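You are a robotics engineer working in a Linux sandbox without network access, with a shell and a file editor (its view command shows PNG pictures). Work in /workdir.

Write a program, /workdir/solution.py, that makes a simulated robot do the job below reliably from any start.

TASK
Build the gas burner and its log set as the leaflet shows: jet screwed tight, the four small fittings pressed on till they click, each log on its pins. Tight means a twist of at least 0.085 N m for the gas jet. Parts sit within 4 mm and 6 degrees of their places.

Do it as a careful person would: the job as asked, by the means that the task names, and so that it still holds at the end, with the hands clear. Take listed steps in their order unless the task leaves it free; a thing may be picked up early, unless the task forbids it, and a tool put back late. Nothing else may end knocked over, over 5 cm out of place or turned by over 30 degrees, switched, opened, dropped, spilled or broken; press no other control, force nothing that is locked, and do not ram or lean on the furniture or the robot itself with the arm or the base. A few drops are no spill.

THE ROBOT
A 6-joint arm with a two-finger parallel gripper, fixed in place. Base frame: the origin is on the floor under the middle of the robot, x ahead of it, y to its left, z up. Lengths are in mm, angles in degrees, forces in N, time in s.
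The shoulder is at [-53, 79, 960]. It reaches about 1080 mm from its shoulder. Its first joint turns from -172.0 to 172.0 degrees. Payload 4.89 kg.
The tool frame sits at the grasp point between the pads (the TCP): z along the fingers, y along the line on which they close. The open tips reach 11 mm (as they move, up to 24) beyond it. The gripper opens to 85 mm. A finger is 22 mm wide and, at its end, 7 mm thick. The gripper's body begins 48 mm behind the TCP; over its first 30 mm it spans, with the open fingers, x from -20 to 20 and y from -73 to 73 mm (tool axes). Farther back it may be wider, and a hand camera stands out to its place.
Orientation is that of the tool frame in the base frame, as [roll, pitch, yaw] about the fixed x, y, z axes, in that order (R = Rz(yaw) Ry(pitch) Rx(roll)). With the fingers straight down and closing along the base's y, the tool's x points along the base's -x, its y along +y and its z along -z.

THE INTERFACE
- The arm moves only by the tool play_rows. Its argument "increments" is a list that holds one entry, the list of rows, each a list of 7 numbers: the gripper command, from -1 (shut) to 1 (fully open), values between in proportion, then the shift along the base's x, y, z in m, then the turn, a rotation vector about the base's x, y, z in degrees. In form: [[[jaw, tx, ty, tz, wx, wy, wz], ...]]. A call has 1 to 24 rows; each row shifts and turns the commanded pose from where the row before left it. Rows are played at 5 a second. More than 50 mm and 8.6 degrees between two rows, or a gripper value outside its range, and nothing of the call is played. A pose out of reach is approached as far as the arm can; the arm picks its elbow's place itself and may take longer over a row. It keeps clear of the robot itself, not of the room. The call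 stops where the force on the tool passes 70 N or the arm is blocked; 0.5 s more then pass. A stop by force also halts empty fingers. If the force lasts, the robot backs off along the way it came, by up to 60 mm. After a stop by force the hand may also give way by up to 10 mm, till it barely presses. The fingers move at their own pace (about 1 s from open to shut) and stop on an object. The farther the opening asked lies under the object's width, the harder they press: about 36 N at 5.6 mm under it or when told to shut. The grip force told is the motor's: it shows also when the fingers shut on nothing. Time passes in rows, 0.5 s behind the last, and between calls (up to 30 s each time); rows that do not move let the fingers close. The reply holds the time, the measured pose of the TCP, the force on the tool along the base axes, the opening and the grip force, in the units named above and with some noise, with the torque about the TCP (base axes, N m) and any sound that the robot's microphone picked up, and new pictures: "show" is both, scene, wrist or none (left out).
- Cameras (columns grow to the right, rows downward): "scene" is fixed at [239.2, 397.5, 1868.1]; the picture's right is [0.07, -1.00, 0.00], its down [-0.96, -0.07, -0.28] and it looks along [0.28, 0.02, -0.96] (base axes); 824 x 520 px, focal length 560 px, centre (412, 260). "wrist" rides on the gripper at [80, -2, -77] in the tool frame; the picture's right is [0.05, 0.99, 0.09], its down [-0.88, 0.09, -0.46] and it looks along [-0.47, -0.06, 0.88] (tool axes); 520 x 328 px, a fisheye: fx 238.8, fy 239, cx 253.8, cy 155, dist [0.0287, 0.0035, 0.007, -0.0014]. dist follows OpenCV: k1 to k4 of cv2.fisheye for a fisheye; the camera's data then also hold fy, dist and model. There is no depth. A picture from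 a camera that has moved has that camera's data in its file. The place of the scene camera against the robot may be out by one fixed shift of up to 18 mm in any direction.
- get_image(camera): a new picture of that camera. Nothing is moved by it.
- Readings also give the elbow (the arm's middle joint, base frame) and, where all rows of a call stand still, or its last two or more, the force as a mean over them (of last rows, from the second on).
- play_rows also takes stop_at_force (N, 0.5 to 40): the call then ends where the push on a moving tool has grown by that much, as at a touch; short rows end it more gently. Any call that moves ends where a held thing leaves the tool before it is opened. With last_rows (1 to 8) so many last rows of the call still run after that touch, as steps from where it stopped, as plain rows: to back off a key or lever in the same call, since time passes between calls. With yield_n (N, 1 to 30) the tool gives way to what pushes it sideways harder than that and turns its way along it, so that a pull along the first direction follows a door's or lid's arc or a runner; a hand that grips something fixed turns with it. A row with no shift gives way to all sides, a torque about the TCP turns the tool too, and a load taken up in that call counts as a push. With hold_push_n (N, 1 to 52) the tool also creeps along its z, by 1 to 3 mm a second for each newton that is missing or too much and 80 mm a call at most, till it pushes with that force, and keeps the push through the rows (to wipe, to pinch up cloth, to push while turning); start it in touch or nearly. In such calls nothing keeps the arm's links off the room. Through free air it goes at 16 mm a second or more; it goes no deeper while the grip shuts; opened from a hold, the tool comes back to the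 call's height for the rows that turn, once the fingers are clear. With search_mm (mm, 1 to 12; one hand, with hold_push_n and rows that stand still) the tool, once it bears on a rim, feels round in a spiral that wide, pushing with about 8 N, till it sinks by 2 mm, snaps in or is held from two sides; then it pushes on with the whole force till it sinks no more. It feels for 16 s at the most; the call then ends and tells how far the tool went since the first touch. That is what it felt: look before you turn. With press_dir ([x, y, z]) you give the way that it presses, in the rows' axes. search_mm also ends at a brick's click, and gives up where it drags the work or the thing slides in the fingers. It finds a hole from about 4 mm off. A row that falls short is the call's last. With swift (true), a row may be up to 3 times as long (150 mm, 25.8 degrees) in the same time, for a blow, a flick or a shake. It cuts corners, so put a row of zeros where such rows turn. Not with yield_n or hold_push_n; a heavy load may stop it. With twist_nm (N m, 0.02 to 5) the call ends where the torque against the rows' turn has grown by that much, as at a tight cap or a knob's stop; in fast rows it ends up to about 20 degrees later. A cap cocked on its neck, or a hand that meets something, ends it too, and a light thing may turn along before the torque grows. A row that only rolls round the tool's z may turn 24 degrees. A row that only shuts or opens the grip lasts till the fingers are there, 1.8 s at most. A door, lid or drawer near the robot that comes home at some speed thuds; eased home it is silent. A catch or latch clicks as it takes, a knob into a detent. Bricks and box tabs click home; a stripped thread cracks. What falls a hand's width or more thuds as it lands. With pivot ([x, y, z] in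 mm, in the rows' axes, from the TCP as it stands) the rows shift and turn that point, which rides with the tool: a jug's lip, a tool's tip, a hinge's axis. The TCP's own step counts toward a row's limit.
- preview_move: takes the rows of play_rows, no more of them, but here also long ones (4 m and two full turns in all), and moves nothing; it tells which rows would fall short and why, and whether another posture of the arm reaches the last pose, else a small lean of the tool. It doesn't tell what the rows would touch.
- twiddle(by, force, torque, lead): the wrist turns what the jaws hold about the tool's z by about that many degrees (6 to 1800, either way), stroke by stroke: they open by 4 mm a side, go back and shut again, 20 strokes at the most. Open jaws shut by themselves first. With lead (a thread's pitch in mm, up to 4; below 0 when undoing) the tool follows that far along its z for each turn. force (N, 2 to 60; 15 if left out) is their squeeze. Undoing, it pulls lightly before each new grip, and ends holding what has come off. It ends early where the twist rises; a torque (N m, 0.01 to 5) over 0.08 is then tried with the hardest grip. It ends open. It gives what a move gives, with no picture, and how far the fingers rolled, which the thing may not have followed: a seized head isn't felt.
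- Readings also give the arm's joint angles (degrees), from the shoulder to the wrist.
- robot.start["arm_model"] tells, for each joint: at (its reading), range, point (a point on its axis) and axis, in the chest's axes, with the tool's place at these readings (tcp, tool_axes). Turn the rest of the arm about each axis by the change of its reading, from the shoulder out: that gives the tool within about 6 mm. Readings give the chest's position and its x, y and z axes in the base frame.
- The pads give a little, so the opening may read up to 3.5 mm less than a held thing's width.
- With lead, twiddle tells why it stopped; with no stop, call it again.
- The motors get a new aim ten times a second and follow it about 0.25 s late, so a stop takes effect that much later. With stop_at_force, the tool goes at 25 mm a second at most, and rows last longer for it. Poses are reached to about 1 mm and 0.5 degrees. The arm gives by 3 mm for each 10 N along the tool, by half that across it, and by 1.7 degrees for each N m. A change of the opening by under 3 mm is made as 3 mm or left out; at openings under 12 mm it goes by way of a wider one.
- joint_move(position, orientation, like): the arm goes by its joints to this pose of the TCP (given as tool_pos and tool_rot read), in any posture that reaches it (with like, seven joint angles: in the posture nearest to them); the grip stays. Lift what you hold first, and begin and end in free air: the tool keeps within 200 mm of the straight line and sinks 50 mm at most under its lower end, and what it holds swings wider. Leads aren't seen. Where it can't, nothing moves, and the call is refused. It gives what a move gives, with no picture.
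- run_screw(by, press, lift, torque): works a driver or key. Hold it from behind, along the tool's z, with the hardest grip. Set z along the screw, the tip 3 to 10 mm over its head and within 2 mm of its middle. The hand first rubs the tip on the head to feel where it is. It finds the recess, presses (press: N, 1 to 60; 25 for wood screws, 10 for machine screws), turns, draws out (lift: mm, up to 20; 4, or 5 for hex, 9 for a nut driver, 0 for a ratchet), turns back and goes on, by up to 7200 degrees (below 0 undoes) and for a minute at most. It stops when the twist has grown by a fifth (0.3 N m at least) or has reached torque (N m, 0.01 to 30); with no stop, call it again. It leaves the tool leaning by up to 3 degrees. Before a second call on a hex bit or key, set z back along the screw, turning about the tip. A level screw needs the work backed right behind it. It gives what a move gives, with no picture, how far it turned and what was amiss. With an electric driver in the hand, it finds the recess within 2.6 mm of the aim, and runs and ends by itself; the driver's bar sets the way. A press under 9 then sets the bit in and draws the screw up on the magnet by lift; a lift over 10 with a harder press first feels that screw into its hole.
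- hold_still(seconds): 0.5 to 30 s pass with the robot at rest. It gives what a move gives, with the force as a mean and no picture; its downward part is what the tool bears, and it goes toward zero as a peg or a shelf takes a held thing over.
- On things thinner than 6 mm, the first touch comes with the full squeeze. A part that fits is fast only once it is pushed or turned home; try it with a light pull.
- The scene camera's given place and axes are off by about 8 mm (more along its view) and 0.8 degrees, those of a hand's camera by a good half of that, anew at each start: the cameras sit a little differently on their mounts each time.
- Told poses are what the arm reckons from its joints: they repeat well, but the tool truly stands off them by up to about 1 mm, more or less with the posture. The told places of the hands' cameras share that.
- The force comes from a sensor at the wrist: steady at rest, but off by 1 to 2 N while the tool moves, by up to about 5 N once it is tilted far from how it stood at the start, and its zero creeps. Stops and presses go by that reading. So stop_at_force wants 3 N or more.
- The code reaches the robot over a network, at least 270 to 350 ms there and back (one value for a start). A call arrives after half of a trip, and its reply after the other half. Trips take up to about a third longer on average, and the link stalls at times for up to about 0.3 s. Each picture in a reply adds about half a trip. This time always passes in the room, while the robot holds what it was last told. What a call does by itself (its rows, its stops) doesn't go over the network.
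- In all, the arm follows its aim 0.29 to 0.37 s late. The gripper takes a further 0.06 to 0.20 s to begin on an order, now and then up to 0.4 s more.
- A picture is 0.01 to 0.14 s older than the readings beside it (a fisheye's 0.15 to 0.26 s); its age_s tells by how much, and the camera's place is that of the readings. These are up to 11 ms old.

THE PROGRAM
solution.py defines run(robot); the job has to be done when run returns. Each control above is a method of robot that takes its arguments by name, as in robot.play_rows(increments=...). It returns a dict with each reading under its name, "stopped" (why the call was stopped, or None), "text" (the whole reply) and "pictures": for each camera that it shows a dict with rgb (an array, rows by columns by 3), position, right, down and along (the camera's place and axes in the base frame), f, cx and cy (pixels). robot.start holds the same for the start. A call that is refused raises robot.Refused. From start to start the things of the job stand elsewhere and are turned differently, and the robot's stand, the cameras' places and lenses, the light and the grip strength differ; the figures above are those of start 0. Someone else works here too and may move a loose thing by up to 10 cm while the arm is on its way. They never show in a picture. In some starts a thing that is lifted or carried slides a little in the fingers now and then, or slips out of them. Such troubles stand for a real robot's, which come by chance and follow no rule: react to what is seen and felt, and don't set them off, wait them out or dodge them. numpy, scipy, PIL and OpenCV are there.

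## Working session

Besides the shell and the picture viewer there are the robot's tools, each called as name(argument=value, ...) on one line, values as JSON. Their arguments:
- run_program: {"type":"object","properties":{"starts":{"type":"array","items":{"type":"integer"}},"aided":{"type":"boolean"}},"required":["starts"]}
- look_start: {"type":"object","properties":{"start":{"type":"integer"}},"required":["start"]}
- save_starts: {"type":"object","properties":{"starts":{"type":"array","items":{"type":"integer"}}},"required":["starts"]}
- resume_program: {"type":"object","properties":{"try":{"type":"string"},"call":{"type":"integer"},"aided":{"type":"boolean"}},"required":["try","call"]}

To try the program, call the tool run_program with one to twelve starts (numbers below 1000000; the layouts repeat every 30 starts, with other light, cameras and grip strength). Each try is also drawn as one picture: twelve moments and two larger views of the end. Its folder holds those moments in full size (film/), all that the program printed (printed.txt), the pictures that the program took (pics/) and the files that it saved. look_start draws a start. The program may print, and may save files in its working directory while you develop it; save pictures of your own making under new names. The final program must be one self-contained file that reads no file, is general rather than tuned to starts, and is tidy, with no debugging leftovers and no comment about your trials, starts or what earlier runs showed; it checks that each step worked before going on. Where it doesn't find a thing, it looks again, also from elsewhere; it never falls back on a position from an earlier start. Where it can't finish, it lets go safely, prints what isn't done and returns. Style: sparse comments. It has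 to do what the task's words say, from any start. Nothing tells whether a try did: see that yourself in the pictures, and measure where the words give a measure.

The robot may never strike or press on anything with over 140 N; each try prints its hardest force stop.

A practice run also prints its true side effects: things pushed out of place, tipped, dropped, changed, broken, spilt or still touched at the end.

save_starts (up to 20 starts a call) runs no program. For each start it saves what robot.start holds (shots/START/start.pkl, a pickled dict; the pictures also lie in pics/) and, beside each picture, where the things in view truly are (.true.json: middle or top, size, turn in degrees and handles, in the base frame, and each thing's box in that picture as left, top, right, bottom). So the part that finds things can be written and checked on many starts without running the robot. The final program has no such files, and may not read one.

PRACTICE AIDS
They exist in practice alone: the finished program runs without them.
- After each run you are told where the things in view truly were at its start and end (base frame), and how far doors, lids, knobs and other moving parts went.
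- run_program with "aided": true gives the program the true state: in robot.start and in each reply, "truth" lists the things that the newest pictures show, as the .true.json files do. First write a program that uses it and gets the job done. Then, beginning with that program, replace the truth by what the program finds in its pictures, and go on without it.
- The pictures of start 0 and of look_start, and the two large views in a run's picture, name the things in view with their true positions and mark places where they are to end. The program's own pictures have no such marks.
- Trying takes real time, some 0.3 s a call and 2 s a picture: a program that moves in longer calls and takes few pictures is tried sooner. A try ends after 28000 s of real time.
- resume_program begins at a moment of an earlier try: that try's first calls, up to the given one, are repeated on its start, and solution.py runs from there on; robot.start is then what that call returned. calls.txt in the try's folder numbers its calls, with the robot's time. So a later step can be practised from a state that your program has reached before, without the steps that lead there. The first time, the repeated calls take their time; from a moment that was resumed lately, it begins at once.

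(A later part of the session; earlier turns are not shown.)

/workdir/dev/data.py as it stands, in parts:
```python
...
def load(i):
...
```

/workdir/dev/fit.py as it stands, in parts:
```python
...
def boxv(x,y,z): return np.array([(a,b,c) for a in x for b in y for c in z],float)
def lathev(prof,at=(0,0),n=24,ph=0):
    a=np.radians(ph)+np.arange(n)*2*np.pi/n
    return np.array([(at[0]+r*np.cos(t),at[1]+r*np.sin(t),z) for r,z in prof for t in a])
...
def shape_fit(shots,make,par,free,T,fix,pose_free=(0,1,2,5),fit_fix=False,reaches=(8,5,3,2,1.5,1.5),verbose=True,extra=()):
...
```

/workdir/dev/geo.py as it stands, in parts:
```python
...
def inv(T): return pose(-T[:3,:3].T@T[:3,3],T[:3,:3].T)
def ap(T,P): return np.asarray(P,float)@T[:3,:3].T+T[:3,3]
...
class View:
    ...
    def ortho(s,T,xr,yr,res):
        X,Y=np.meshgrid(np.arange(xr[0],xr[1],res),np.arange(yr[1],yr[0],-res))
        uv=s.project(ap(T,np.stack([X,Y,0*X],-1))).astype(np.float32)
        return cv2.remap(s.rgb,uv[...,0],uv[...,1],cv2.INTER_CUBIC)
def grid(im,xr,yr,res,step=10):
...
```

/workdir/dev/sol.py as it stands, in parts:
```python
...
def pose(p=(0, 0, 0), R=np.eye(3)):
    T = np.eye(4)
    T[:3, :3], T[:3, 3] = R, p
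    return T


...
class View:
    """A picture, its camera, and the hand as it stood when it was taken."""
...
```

View /workdir/dev/v.png

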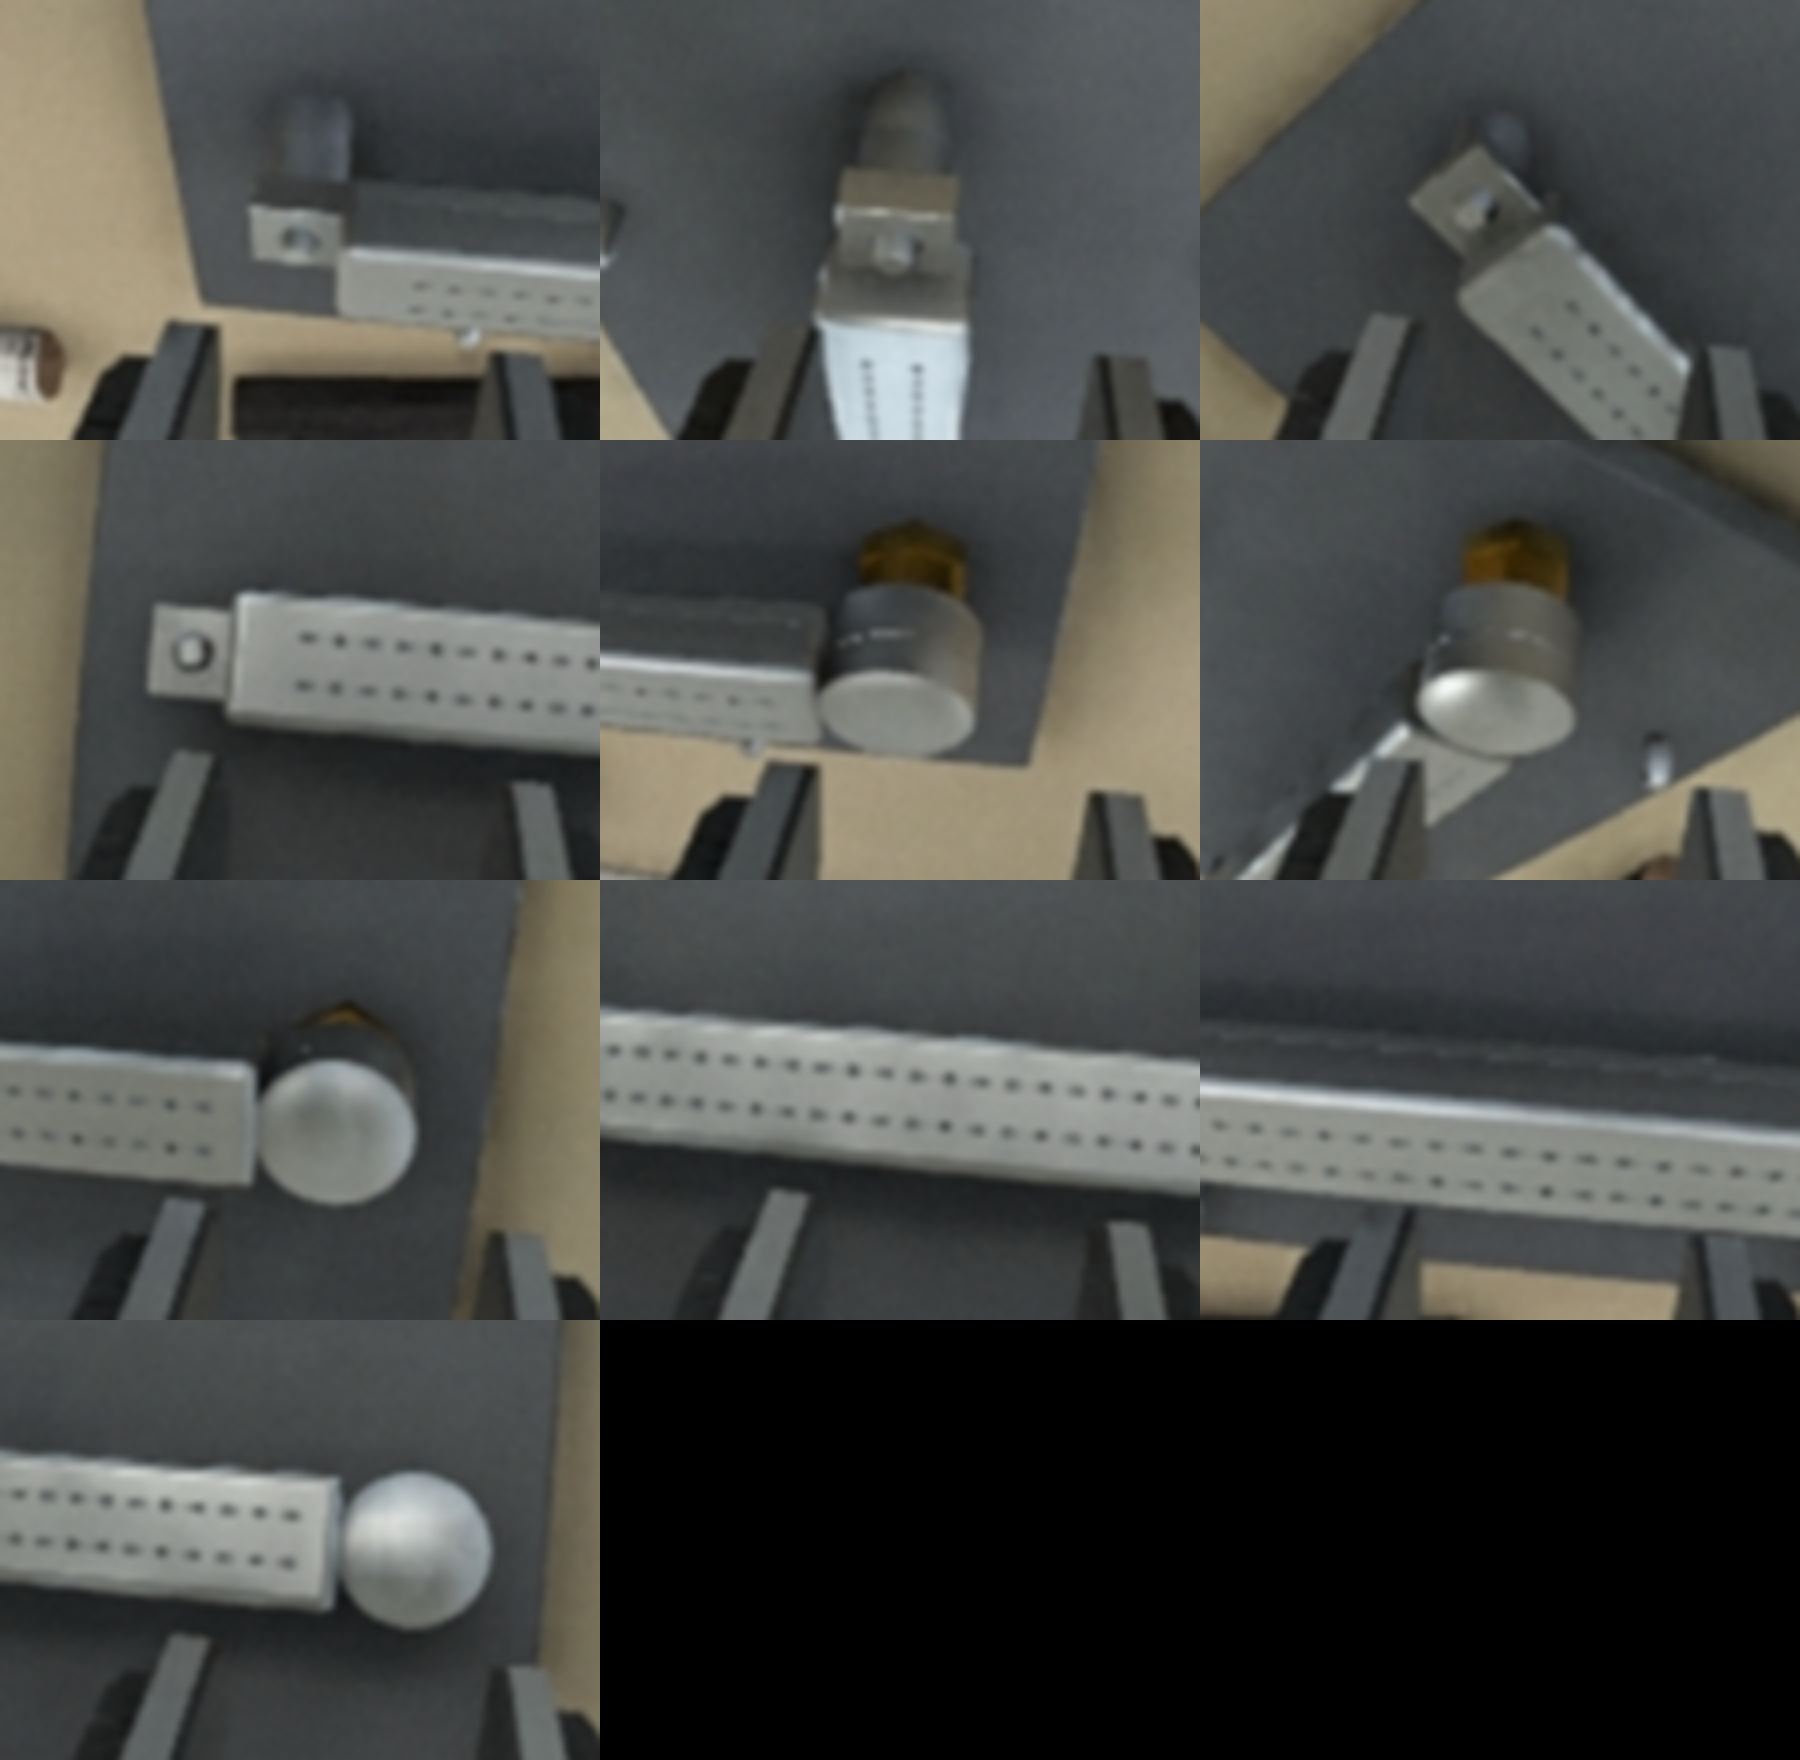

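```bash
cd /workdir; sed -n 80,200p dev/fit.py; sed -n 1,60p dev/geo.py
```

```text
    out=[]
    for sg in(-1,1):
        out.append(Piece(boxv((-13,13),(sg*(w/2-2),sg*(w/2+14)),(-30,13+13*np.sqrt(max(0,1-(w/86)**2)))),'hand'))
        out.append(Piece(np.vstack([boxv((-22,22),(sg*(w/2-4),sg*(w/2+35)),(-22,)),boxv((-22,22),(0,sg*75),(-70,))]),'hand'))
    out.append(Piece(boxv((-38,38),(-45,45),(-130,-48)),'hand'))
    return out
def shape_fit(shots,make,par,free,T,fix,pose_free=(0,1,2,5),fit_fix=False,reaches=(8,5,3,2,1.5,1.5),verbose=True,extra=()):
    par=dict(par); bias=0
    for reach in reaches:
        pieces=[Piece(v,t) for v,t in make(par)]
        obs=[]
        for s in shots:
            v=s.setdefault('view',View(s['pic'])); v.T=v.told@fix
            c=contour(v,pieces,T,[(finger_pieces(s['w']),pose(s['p'],s['R']))]+list(extra))
            if c is None or len(c['P'])<3: continue
            off,st=search(v,c,reach); ok=st>8
            c={k:a[ok] for k,a in c.items()}
            c['tgt']=c['uv']+c['n']*off[ok,None]; c['w']=np.minimum(st[ok]/40,1); obs.append((v,c))
        npf=len(pose_free)
        def unpack(x):
            d=np.zeros(6); d[list(pose_free)]=x[:npf]
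            p2=dict(par); 
            for i,k in enumerate(free): p2[k]=par[k]+x[npf+i]
            return T@twist(d),p2,(fix@twist(x[npf+len(free):]) if fit_fix else fix)
        def res(x):
            T2,p2,f2=unpack(x); V=[np.array(v) for v,_ in make(p2)]; st=np.r_[0,np.cumsum([len(v) for v in V])]; V=np.vstack(V); r=[]
            for v,c in obs:
                A=V[st[c['k']]+c['ij'][:,0]];B=V[st[c['k']]+c['ij'][:,1]]
                uv=v.pix(ap(inv(v.told@f2)@T2,A+(B-A)*c['fr'][:,None]))
                r.append(((uv-c['tgt'])*c['n']).sum(1)*c['w'])
            return np.concatenate(r+[x*0.05])
        sol=least_squares(res,np.zeros(npf+len(free)+(6 if fit_fix else 0)),loss='cauchy',f_scale=max(0.25,reach/6),max_nfev=15)
        T,par,fix=unpack(sol.x)
        if verbose: print(reach,len(sol.fun),'med',np.round(np.median(abs(sol.fun)),3),np.round(T[:3,3],2),np.round(Rot.from_matrix(T[:3,:3]).as_euler('xyz',degrees=True),2),np.round(fix[:3,3],2),np.round(Rot.from_matrix(fix[:3,:3]).as_rotvec(degrees=True),2))
    if verbose: print({k:round(float(par[k]),2) for k in free})
    return T,par,fix
def show(shots,make,par,T,fix,out='dev/v.png',cols=3,fx=3,pad=15,size=(640,480)):
    pieces=[Piece(v,t) for v,t in make(par)]; ims=[]
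    for s in shots:
        v=View(s['pic'],fix); c=contour(v,pieces,T,[(finger_pieces(s['w']),pose(s['p'],s['R']))],spacing=3)
        if c is None or len(c['P'])<3: continue
        lo=np.maximum(c['uv'].min(0)-pad,0).astype(int); hi=(c['uv'].max(0)+pad).astype(int)
        f=int(max(1,min(8,np.ceil(min(size[0]/(hi[0]-lo[0]),size[1]/(hi[1]-lo[1]))))))
        im=overlay(v,c,fx=f,box=(*lo,*hi)); k=min(size[0]/im.shape[1],size[1]/im.shape[0]); im=cv2.resize(im,None,fx=k,fy=k,interpolation=cv2.INTER_AREA)
        o=np.zeros((size[1],size[0],3),np.uint8); o[:im.shape[0],:im.shape[1]]=im[:size[1],:size[0]]; ims.append(o)
    while len(ims)%cols: ims.append(0*ims[0])
    cv2.imwrite(out,np.vstack([np.hstack(ims[k:k+cols]) for k in range(0,len(ims),cols)]))
import numpy as np, cv2, pickle
from scipy.spatial import ConvexHull
from scipy.spatial.transform import Rotation as Rot
from scipy.optimize import least_squares
def unit(v):
    v=np.asarray(v,float); return v/np.linalg.norm(v,axis=-1,keepdims=True)
def Rz(a): return Rot.from_euler('z',a,degrees=True).as_matrix()
def Ry(a): return Rot.from_euler('y',a,degrees=True).as_matrix()
def Rx(a): return Rot.from_euler('x',a,degrees=True).as_matrix()
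def pose(p=(0,0,0),R=np.eye(3)):
    T=np.eye(4);T[:3,:3]=R;T[:3,3]=p;return T
def inv(T): return pose(-T[:3,:3].T@T[:3,3],T[:3,:3].T)
def ap(T,P): return np.asarray(P,float)@T[:3,:3].T+T[:3,3]
def twist(x): return pose(x[:3],Rot.from_rotvec(x[3:6],degrees=True).as_matrix())
class View:
    def __init__(s,pic,fix=np.eye(4)):
        s.pic=pic; s.rgb=pic['rgb']
        U,_,Vt=np.linalg.svd(np.array([pic['right'],pic['down'],pic['along']]).T)
        s.told=pose(pic['position'],U@Vt); s.T=s.told@fix
        s.f=np.array([pic['f'],pic.get('fy',pic['f'])]); s.c=np.array([pic['cx'],pic['cy']])
        s.k=pic.get('dist') if pic.get('model')=='fisheye' else None
    def pix(s,C):
        if s.k is None: return C[...,:2]/np.maximum(C[...,2:],1e-6)*s.f+s.c
        r=np.hypot(C[...,0],C[...,1])+1e-9; th=np.arctan2(r,C[...,2]); t2=th*th; k=s.k
        return C[...,:2]*(th*(1+t2*(k[0]+t2*(k[1]+t2*(k[2]+t2*k[3]))))/r)[...,None]*s.f+s.c
    def project(s,P): return s.pix(ap(inv(s.T),P))
    def rays(s,uv):
        m=(np.asarray(uv,float)-s.c)/s.f
        if s.k is None: return unit(np.concatenate([m,np.ones_like(m[...,:1])],-1))@s.T[:3,:3].T
        d=np.hypot(m[...,0],m[...,1])+1e-9; th=d.copy(); k=s.k
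        for _ in range(8):
            t2=th*th; th=d/(1+t2*(k[0]+t2*(k[1]+t2*(k[2]+t2*k[3]))))
        return np.concatenate([m*(np.sin(th)/d)[...,None],np.cos(th)[...,None]],-1)@s.T[:3,:3].T
    def ortho(s,T,xr,yr,res):
        X,Y=np.meshgrid(np.arange(xr[0],xr[1],res),np.arange(yr[1],yr[0],-res))
        uv=s.project(ap(T,np.stack([X,Y,0*X],-1))).astype(np.float32)
        return cv2.remap(s.rgb,uv[...,0],uv[...,1],cv2.INTER_CUBIC)
def grid(im,xr,yr,res,step=10):
    im=im[:,:,::-1].copy()
    o=im.copy()
    for x in range(int(np.ceil(xr[0]/step))*step,int(xr[1]),step):
        u=int(round((x-xr[0])/res)); cv2.line(o,(u,0),(u,im.shape[0]),(255,255,0) if x%(5*step) else (0,0,255),1)
    for y in range(int(np.ceil(yr[0]/step))*step,int(yr[1]),step):
        v=int(round((yr[1]-y)/res)); cv2.line(o,(0,v),(im.shape[1],v),(255,255,0) if y%(5*step) else (0,0,255),1)
    return cv2.addWeighted(im,0.75,o,0.25,0)
```

```bash
cd /workdir; cat > dev/m_bar.py <<'E'
from fit import *
V=pickle.load(open('runs/019_start0/views.pkl','rb'))
S=[]
for p,tool,w,P in V:
    B=inv(P@pose((0,17.5,34)))
    pic=dict(p,position=ap(B,p['position']),**{k:B[:3,:3]@p[k] for k in('right','down','along')})
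    t=B@tool; S.append(dict(pic=pic,p=t[:3,3],R=t[:3,:3],w=w))
ims=[]
for i in (3,7,9,6,2):
    im=View(S[i]['pic']).ortho(pose((0,0,22)),(-140,140),(-16,16),0.15); ims.append(grid(im,(-140,140),(-16,16),0.15))
    g=im.astype(np.float32).mean(2); d=cv2.GaussianBlur(g,(0,0),14)-cv2.GaussianBlur(g,(0,0),4)
    d[:60]=0; d[-60:]=0
    pk=(d==cv2.dilate(d,np.ones((25,25))))&(d>6)
    ys,xs=np.nonzero(pk); X=-140+xs*0.15; Y=16-ys*0.15
    print(i,np.sort(X[Y>0]).round(1),np.median(Y[Y>0]),np.median(Y[Y<0]))
cv2.imwrite('dev/v.png',np.vstack(ims))
def bar(p):
    a=p['w']; c=p['c']
    tube=np.array([(x,y,z) for x0,sg in((p['x0'],1),(p['x1'],-1)) for x,e in((x0,c),(x0+sg*c,0)) for y,z in[(-a+e,p['z0']+c),(-a+c,p['z0']+e),(a-c,p['z0']+e),(a-e,p['z0']+c),(a-e,p['z1']-c),(a-c,p['z1']-e),(-a+c,p['z1']-e),(-a+e,p['z1']-c)]])
    return [(tube,'steel'),(lathev([(p['br'],p['b0']),(p['br'],p['b1']),(p['br2'],p['b2'])],(p['bx'],0)),'steel'),
      (boxv((p['x1'],p['t1']),(-p['tw'],p['tw']),(p['tz0'],p['tz1'])),'steel'),(lathev([(p['hr'],p['tz1']-1),(p['hr'],p['tz1']+0.05)],(p['hx'],0)),'hole')]
par=dict(w=13,c=1.5,x0=-107,x1=112,z0=4,z1=22,br=14.4,b0=0,b1=21,br2=10,b2=22,t1=131,tw=9,tz0=4,tz1=12,hr=3.7,hx=122,bx=-122)
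T,par,_=shape_fit(S,bar,par,[k for k in par if k not in('c','br2')],np.eye(4),np.eye(4),pose_free=(1,5),reaches=(3,2,2,1.5,1.5))
E
python3 dev/m_bar.py
```

```text
3 [-135.8 -135.2 -107.6 -100.6  -94.2  -87.5  -81.1  -74.2  -65.   -57.4
  -51.5  -45.5  -39.2  -33.5  -27.5  -21.4  -15.7   -9.3   -3.3    2.3
    8.7   14.7   20.3   26.5   32.8   38.3   44.7   50.5   56.5   62.6
   68.5   74.5   80.6   86.4   92.5   98.6  112.9  123.6  129.7  129.7] 4.450000000000001 -4.550000000000001
7 [-136.8 -136.2 -108.2  -99.2  -93.1  -86.9  -81.2  -75.   -69.   -63.2
  -57.   -51.   -45.2  -39.   -33.4  -27.2  -20.9  -15.4   -9.2   -2.9
    2.8    8.9   14.9   20.7   26.9   32.9   38.7   44.9   50.8   56.8
   62.9   68.9   74.8   81.1   86.6   92.9   98.9  114.1  123.1] 4.450000000000001 -4.550000000000001
9 [-135.8 -126.5 -117.2 -108.6 -108.4  -98.8  -92.6  -86.4  -80.8  -74.4
  -68.4  -62.8  -56.6  -50.4  -44.8  -38.4  -32.8  -26.8  -20.5  -14.8
   -8.6   -2.6    3.1    9.4   15.5   21.2   27.4   33.4   38.3   44.7
   51.2   58.2   65.4   74.    80.6   87.7   94.4  100.6  112.3  116.
  117. ] 4.300000000000001 -4.699999999999999
6 [-136.7 -109.   -98.6  -92.6  -86.4  -80.8  -74.4  -68.6  -62.6  -56.4
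  -50.4  -44.8  -38.4  -32.4  -26.4  -20.3  -14.9   -8.5   -2.3    3.2
    9.4   15.4   21.8   28.8   37.8   44.8   51.7   58.3   64.3] 4.75 -4.25
2 [-1.098e+02  1.000e-01  5.000e+00  9.200e+00  2.580e+01  3.270e+01
  3.670e+01  4.170e+01  5.020e+01  5.560e+01  6.260e+01  6.840e+01
  7.420e+01  8.050e+01  8.620e+01  9.220e+01  9.850e+01  1.151e+02
  1.153e+02  1.190e+02  1.262e+02  1.343e+02] 4.525 -5.149999999999999
3 1416 med 0.171 [0.   0.05 0.  ] [0.   0.   0.04] [0. 0. 0.] [0. 0. 0.]
2 1394 med 0.165 [0.   0.03 0.  ] [0.   0.   0.03] [0. 0. 0.] [0. 0. 0.]
2 1396 med 0.167 [0.   0.04 0.  ] [0.   0.   0.04] [0. 0. 0.] [0. 0. 0.]
1.5 1379 med 0.158 [0.   0.03 0.  ] [0.   0.   0.04] [0. 0. 0.] [0. 0. 0.]
1.5 1374 med 0.161 [0.   0.03 0.  ] [0.   0.   0.04] [0. 0. 0.] [0. 0. 0.]
{'w': 12.61, 'x0': -107.53, 'x1': 112.9, 'z0': 4.57, 'z1': 22.38, 'br': 14.58, 'b0': 0.41, 'b1': 20.57, 'b2': 22.45, 't1': 130.71, 'tw': 8.91, 'tz0': 4.37, 'tz1': 12.19, 'hr': 3.35, 'hx': 121.01, 'bx': -121.96}
```

View /workdir/dev/v.png

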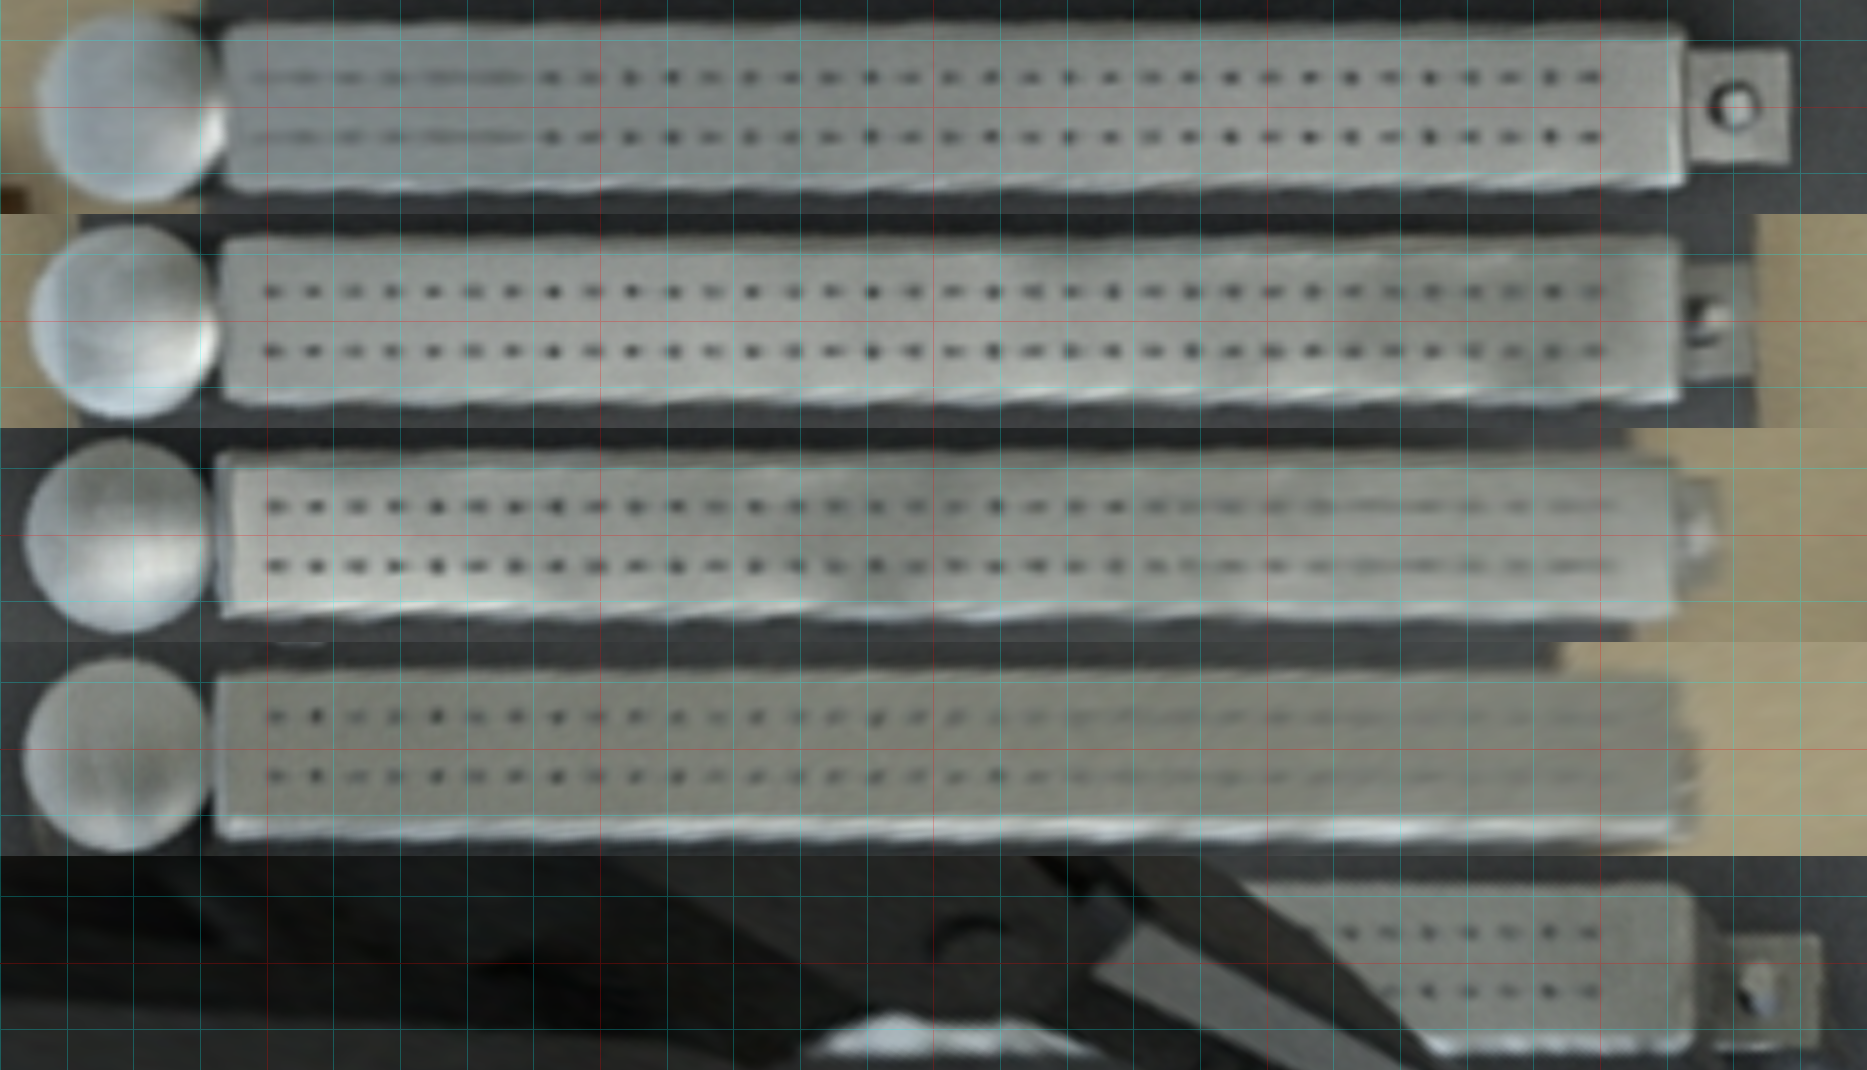

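```bash
cd /workdir; cat > dev/m_pan2.py <<'E'
from fit import *
S=pickle.load(open('runs/005_start0/shots.pkl','rb'))
T0,par0,fix=pickle.load(open('dev/pan0.pkl','rb'))
print(np.round(T0[:3,3],2),{k:round(float(v),2) for k,v in par0.items()})
def pan(p):
    c=p['c']
    body=np.array([(sx*(p['L']-e),sy*(p['W']-e),z) for sx in(-1,1) for sy in(-1,1) for e,z in((c,p['z0']),(0,p['z0']+c),(0,p['z1']-c),(c,p['z1']))])
    o=[(body,'pan'),(boxv((29.9,82.1),(-92,-80.8),(16,16.3)),'label')]
    for x in(-85,-40,5,110):
        o+=[(lathev([(p['dr'],16),(p['dr'],p['dz'])],(x,p['sy'])),'brass')]
    for x in(-80,80):
        for y in(-68,68): o.append((lathev([(p['pr'],16),(p['pr'],p['pz'])],(x,p['sp']+y)),'pin'))
    return o
for c in (0.01,1,2):
  par=dict(L=155,W=107.5,z0=1,z1=16,c=c,dr=10.4,dz=20.2,sy=-86.4,pr=2.8,pz=30,sp=17.5)
  T,par,f2=shape_fit(S,pan,par,[k for k in par if k not in('c',)],T0,fix,pose_free=(0,1,2,5),fit_fix=True,reaches=(3,2,1.5))
E
python3 dev/m_pan2.py
```

```text
[540.72 431.3  742.1 ] {'h': 12.0, 'L': 154.04, 'W': 106.56, 'lx': 56.13, 'ly': -86.14, 'lw': 26.11, 'lh': 5.57, 's0': -85.02, 's1': -39.89, 's2': 5.03, 's3': 110.18, 'sy': -86.18, 'dr': 10.38, 'dh': 16.33, 'sr': 2.98, 'sh': 26.05, 'pr': 2.74, 'ph': 25.89, 'pcx': -0.01, 'pcy': 17.63, 'px': 80.04, 'py': 68.01, 'vr': 12.02, 'vh': 18.35, 'vx': -121.89, 'vy': 17.79, 'tr': 3.37, 'th': 25.88, 'qr': 7.9, 'qh': 34.23, 'qx': 122.02, 'qy': 17.81, 'qt': 45.8}
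3 6261 med 0.225 [540.88 431.21 741.4 ] [  0.     0.   -52.31] [ 1.49  3.66 -2.03] [-0.4   0.08 -0.14]
2 6635 med 0.16 [540.94 431.32 741.69] [  0.    0.  -52.3] [ 1.56  3.72 -1.96] [-0.42  0.07 -0.15]
1.5 6440 med 0.15 [540.98 431.34 741.81] [  0.    0.  -52.3] [ 1.56  3.76 -1.96] [-0.42  0.07 -0.16]
{'L': 154.63, 'W': 107.11, 'z0': 1.1, 'z1': 11.3, 'dr': 10.54, 'dz': 16.33, 'sy': -86.34, 'pr': 2.53, 'pz': 26.27, 'sp': 17.55}
3 6538 med 0.207 [540.88 431.2  741.39] [  0.    0.  -52.3] [ 1.49  3.61 -1.99] [-0.42  0.08 -0.14]
2 6640 med 0.159 [540.93 431.3  741.68] [  0.    0.  -52.3] [ 1.55  3.63 -1.95] [-0.44  0.07 -0.15]
1.5 6453 med 0.147 [540.97 431.33 741.79] [  0.    0.  -52.3] [ 1.56  3.68 -1.94] [-0.44  0.07 -0.15]
{'L': 154.8, 'W': 107.23, 'z0': 0.38, 'z1': 11.91, 'dr': 10.54, 'dz': 16.32, 'sy': -86.34, 'pr': 2.53, 'pz': 26.27, 'sp': 17.56}
3 6731 med 0.209 [540.87 431.19 741.36] [  0.    0.  -52.3] [ 1.49  3.52 -1.96] [-0.45  0.08 -0.14]
2 6651 med 0.169 [540.92 431.3  741.65] [  0.    0.  -52.3] [ 1.55  3.55 -1.93] [-0.47  0.07 -0.14]
1.5 6459 med 0.158 [540.96 431.33 741.75] [  0.    0.  -52.3] [ 1.57  3.59 -1.93] [-0.47  0.07 -0.15]
{'L': 154.97, 'W': 107.35, 'z0': -0.35, 'z1': 12.53, 'dr': 10.54, 'dz': 16.32, 'sy': -86.33, 'pr': 2.53, 'pz': 26.28, 'sp': 17.56}
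```

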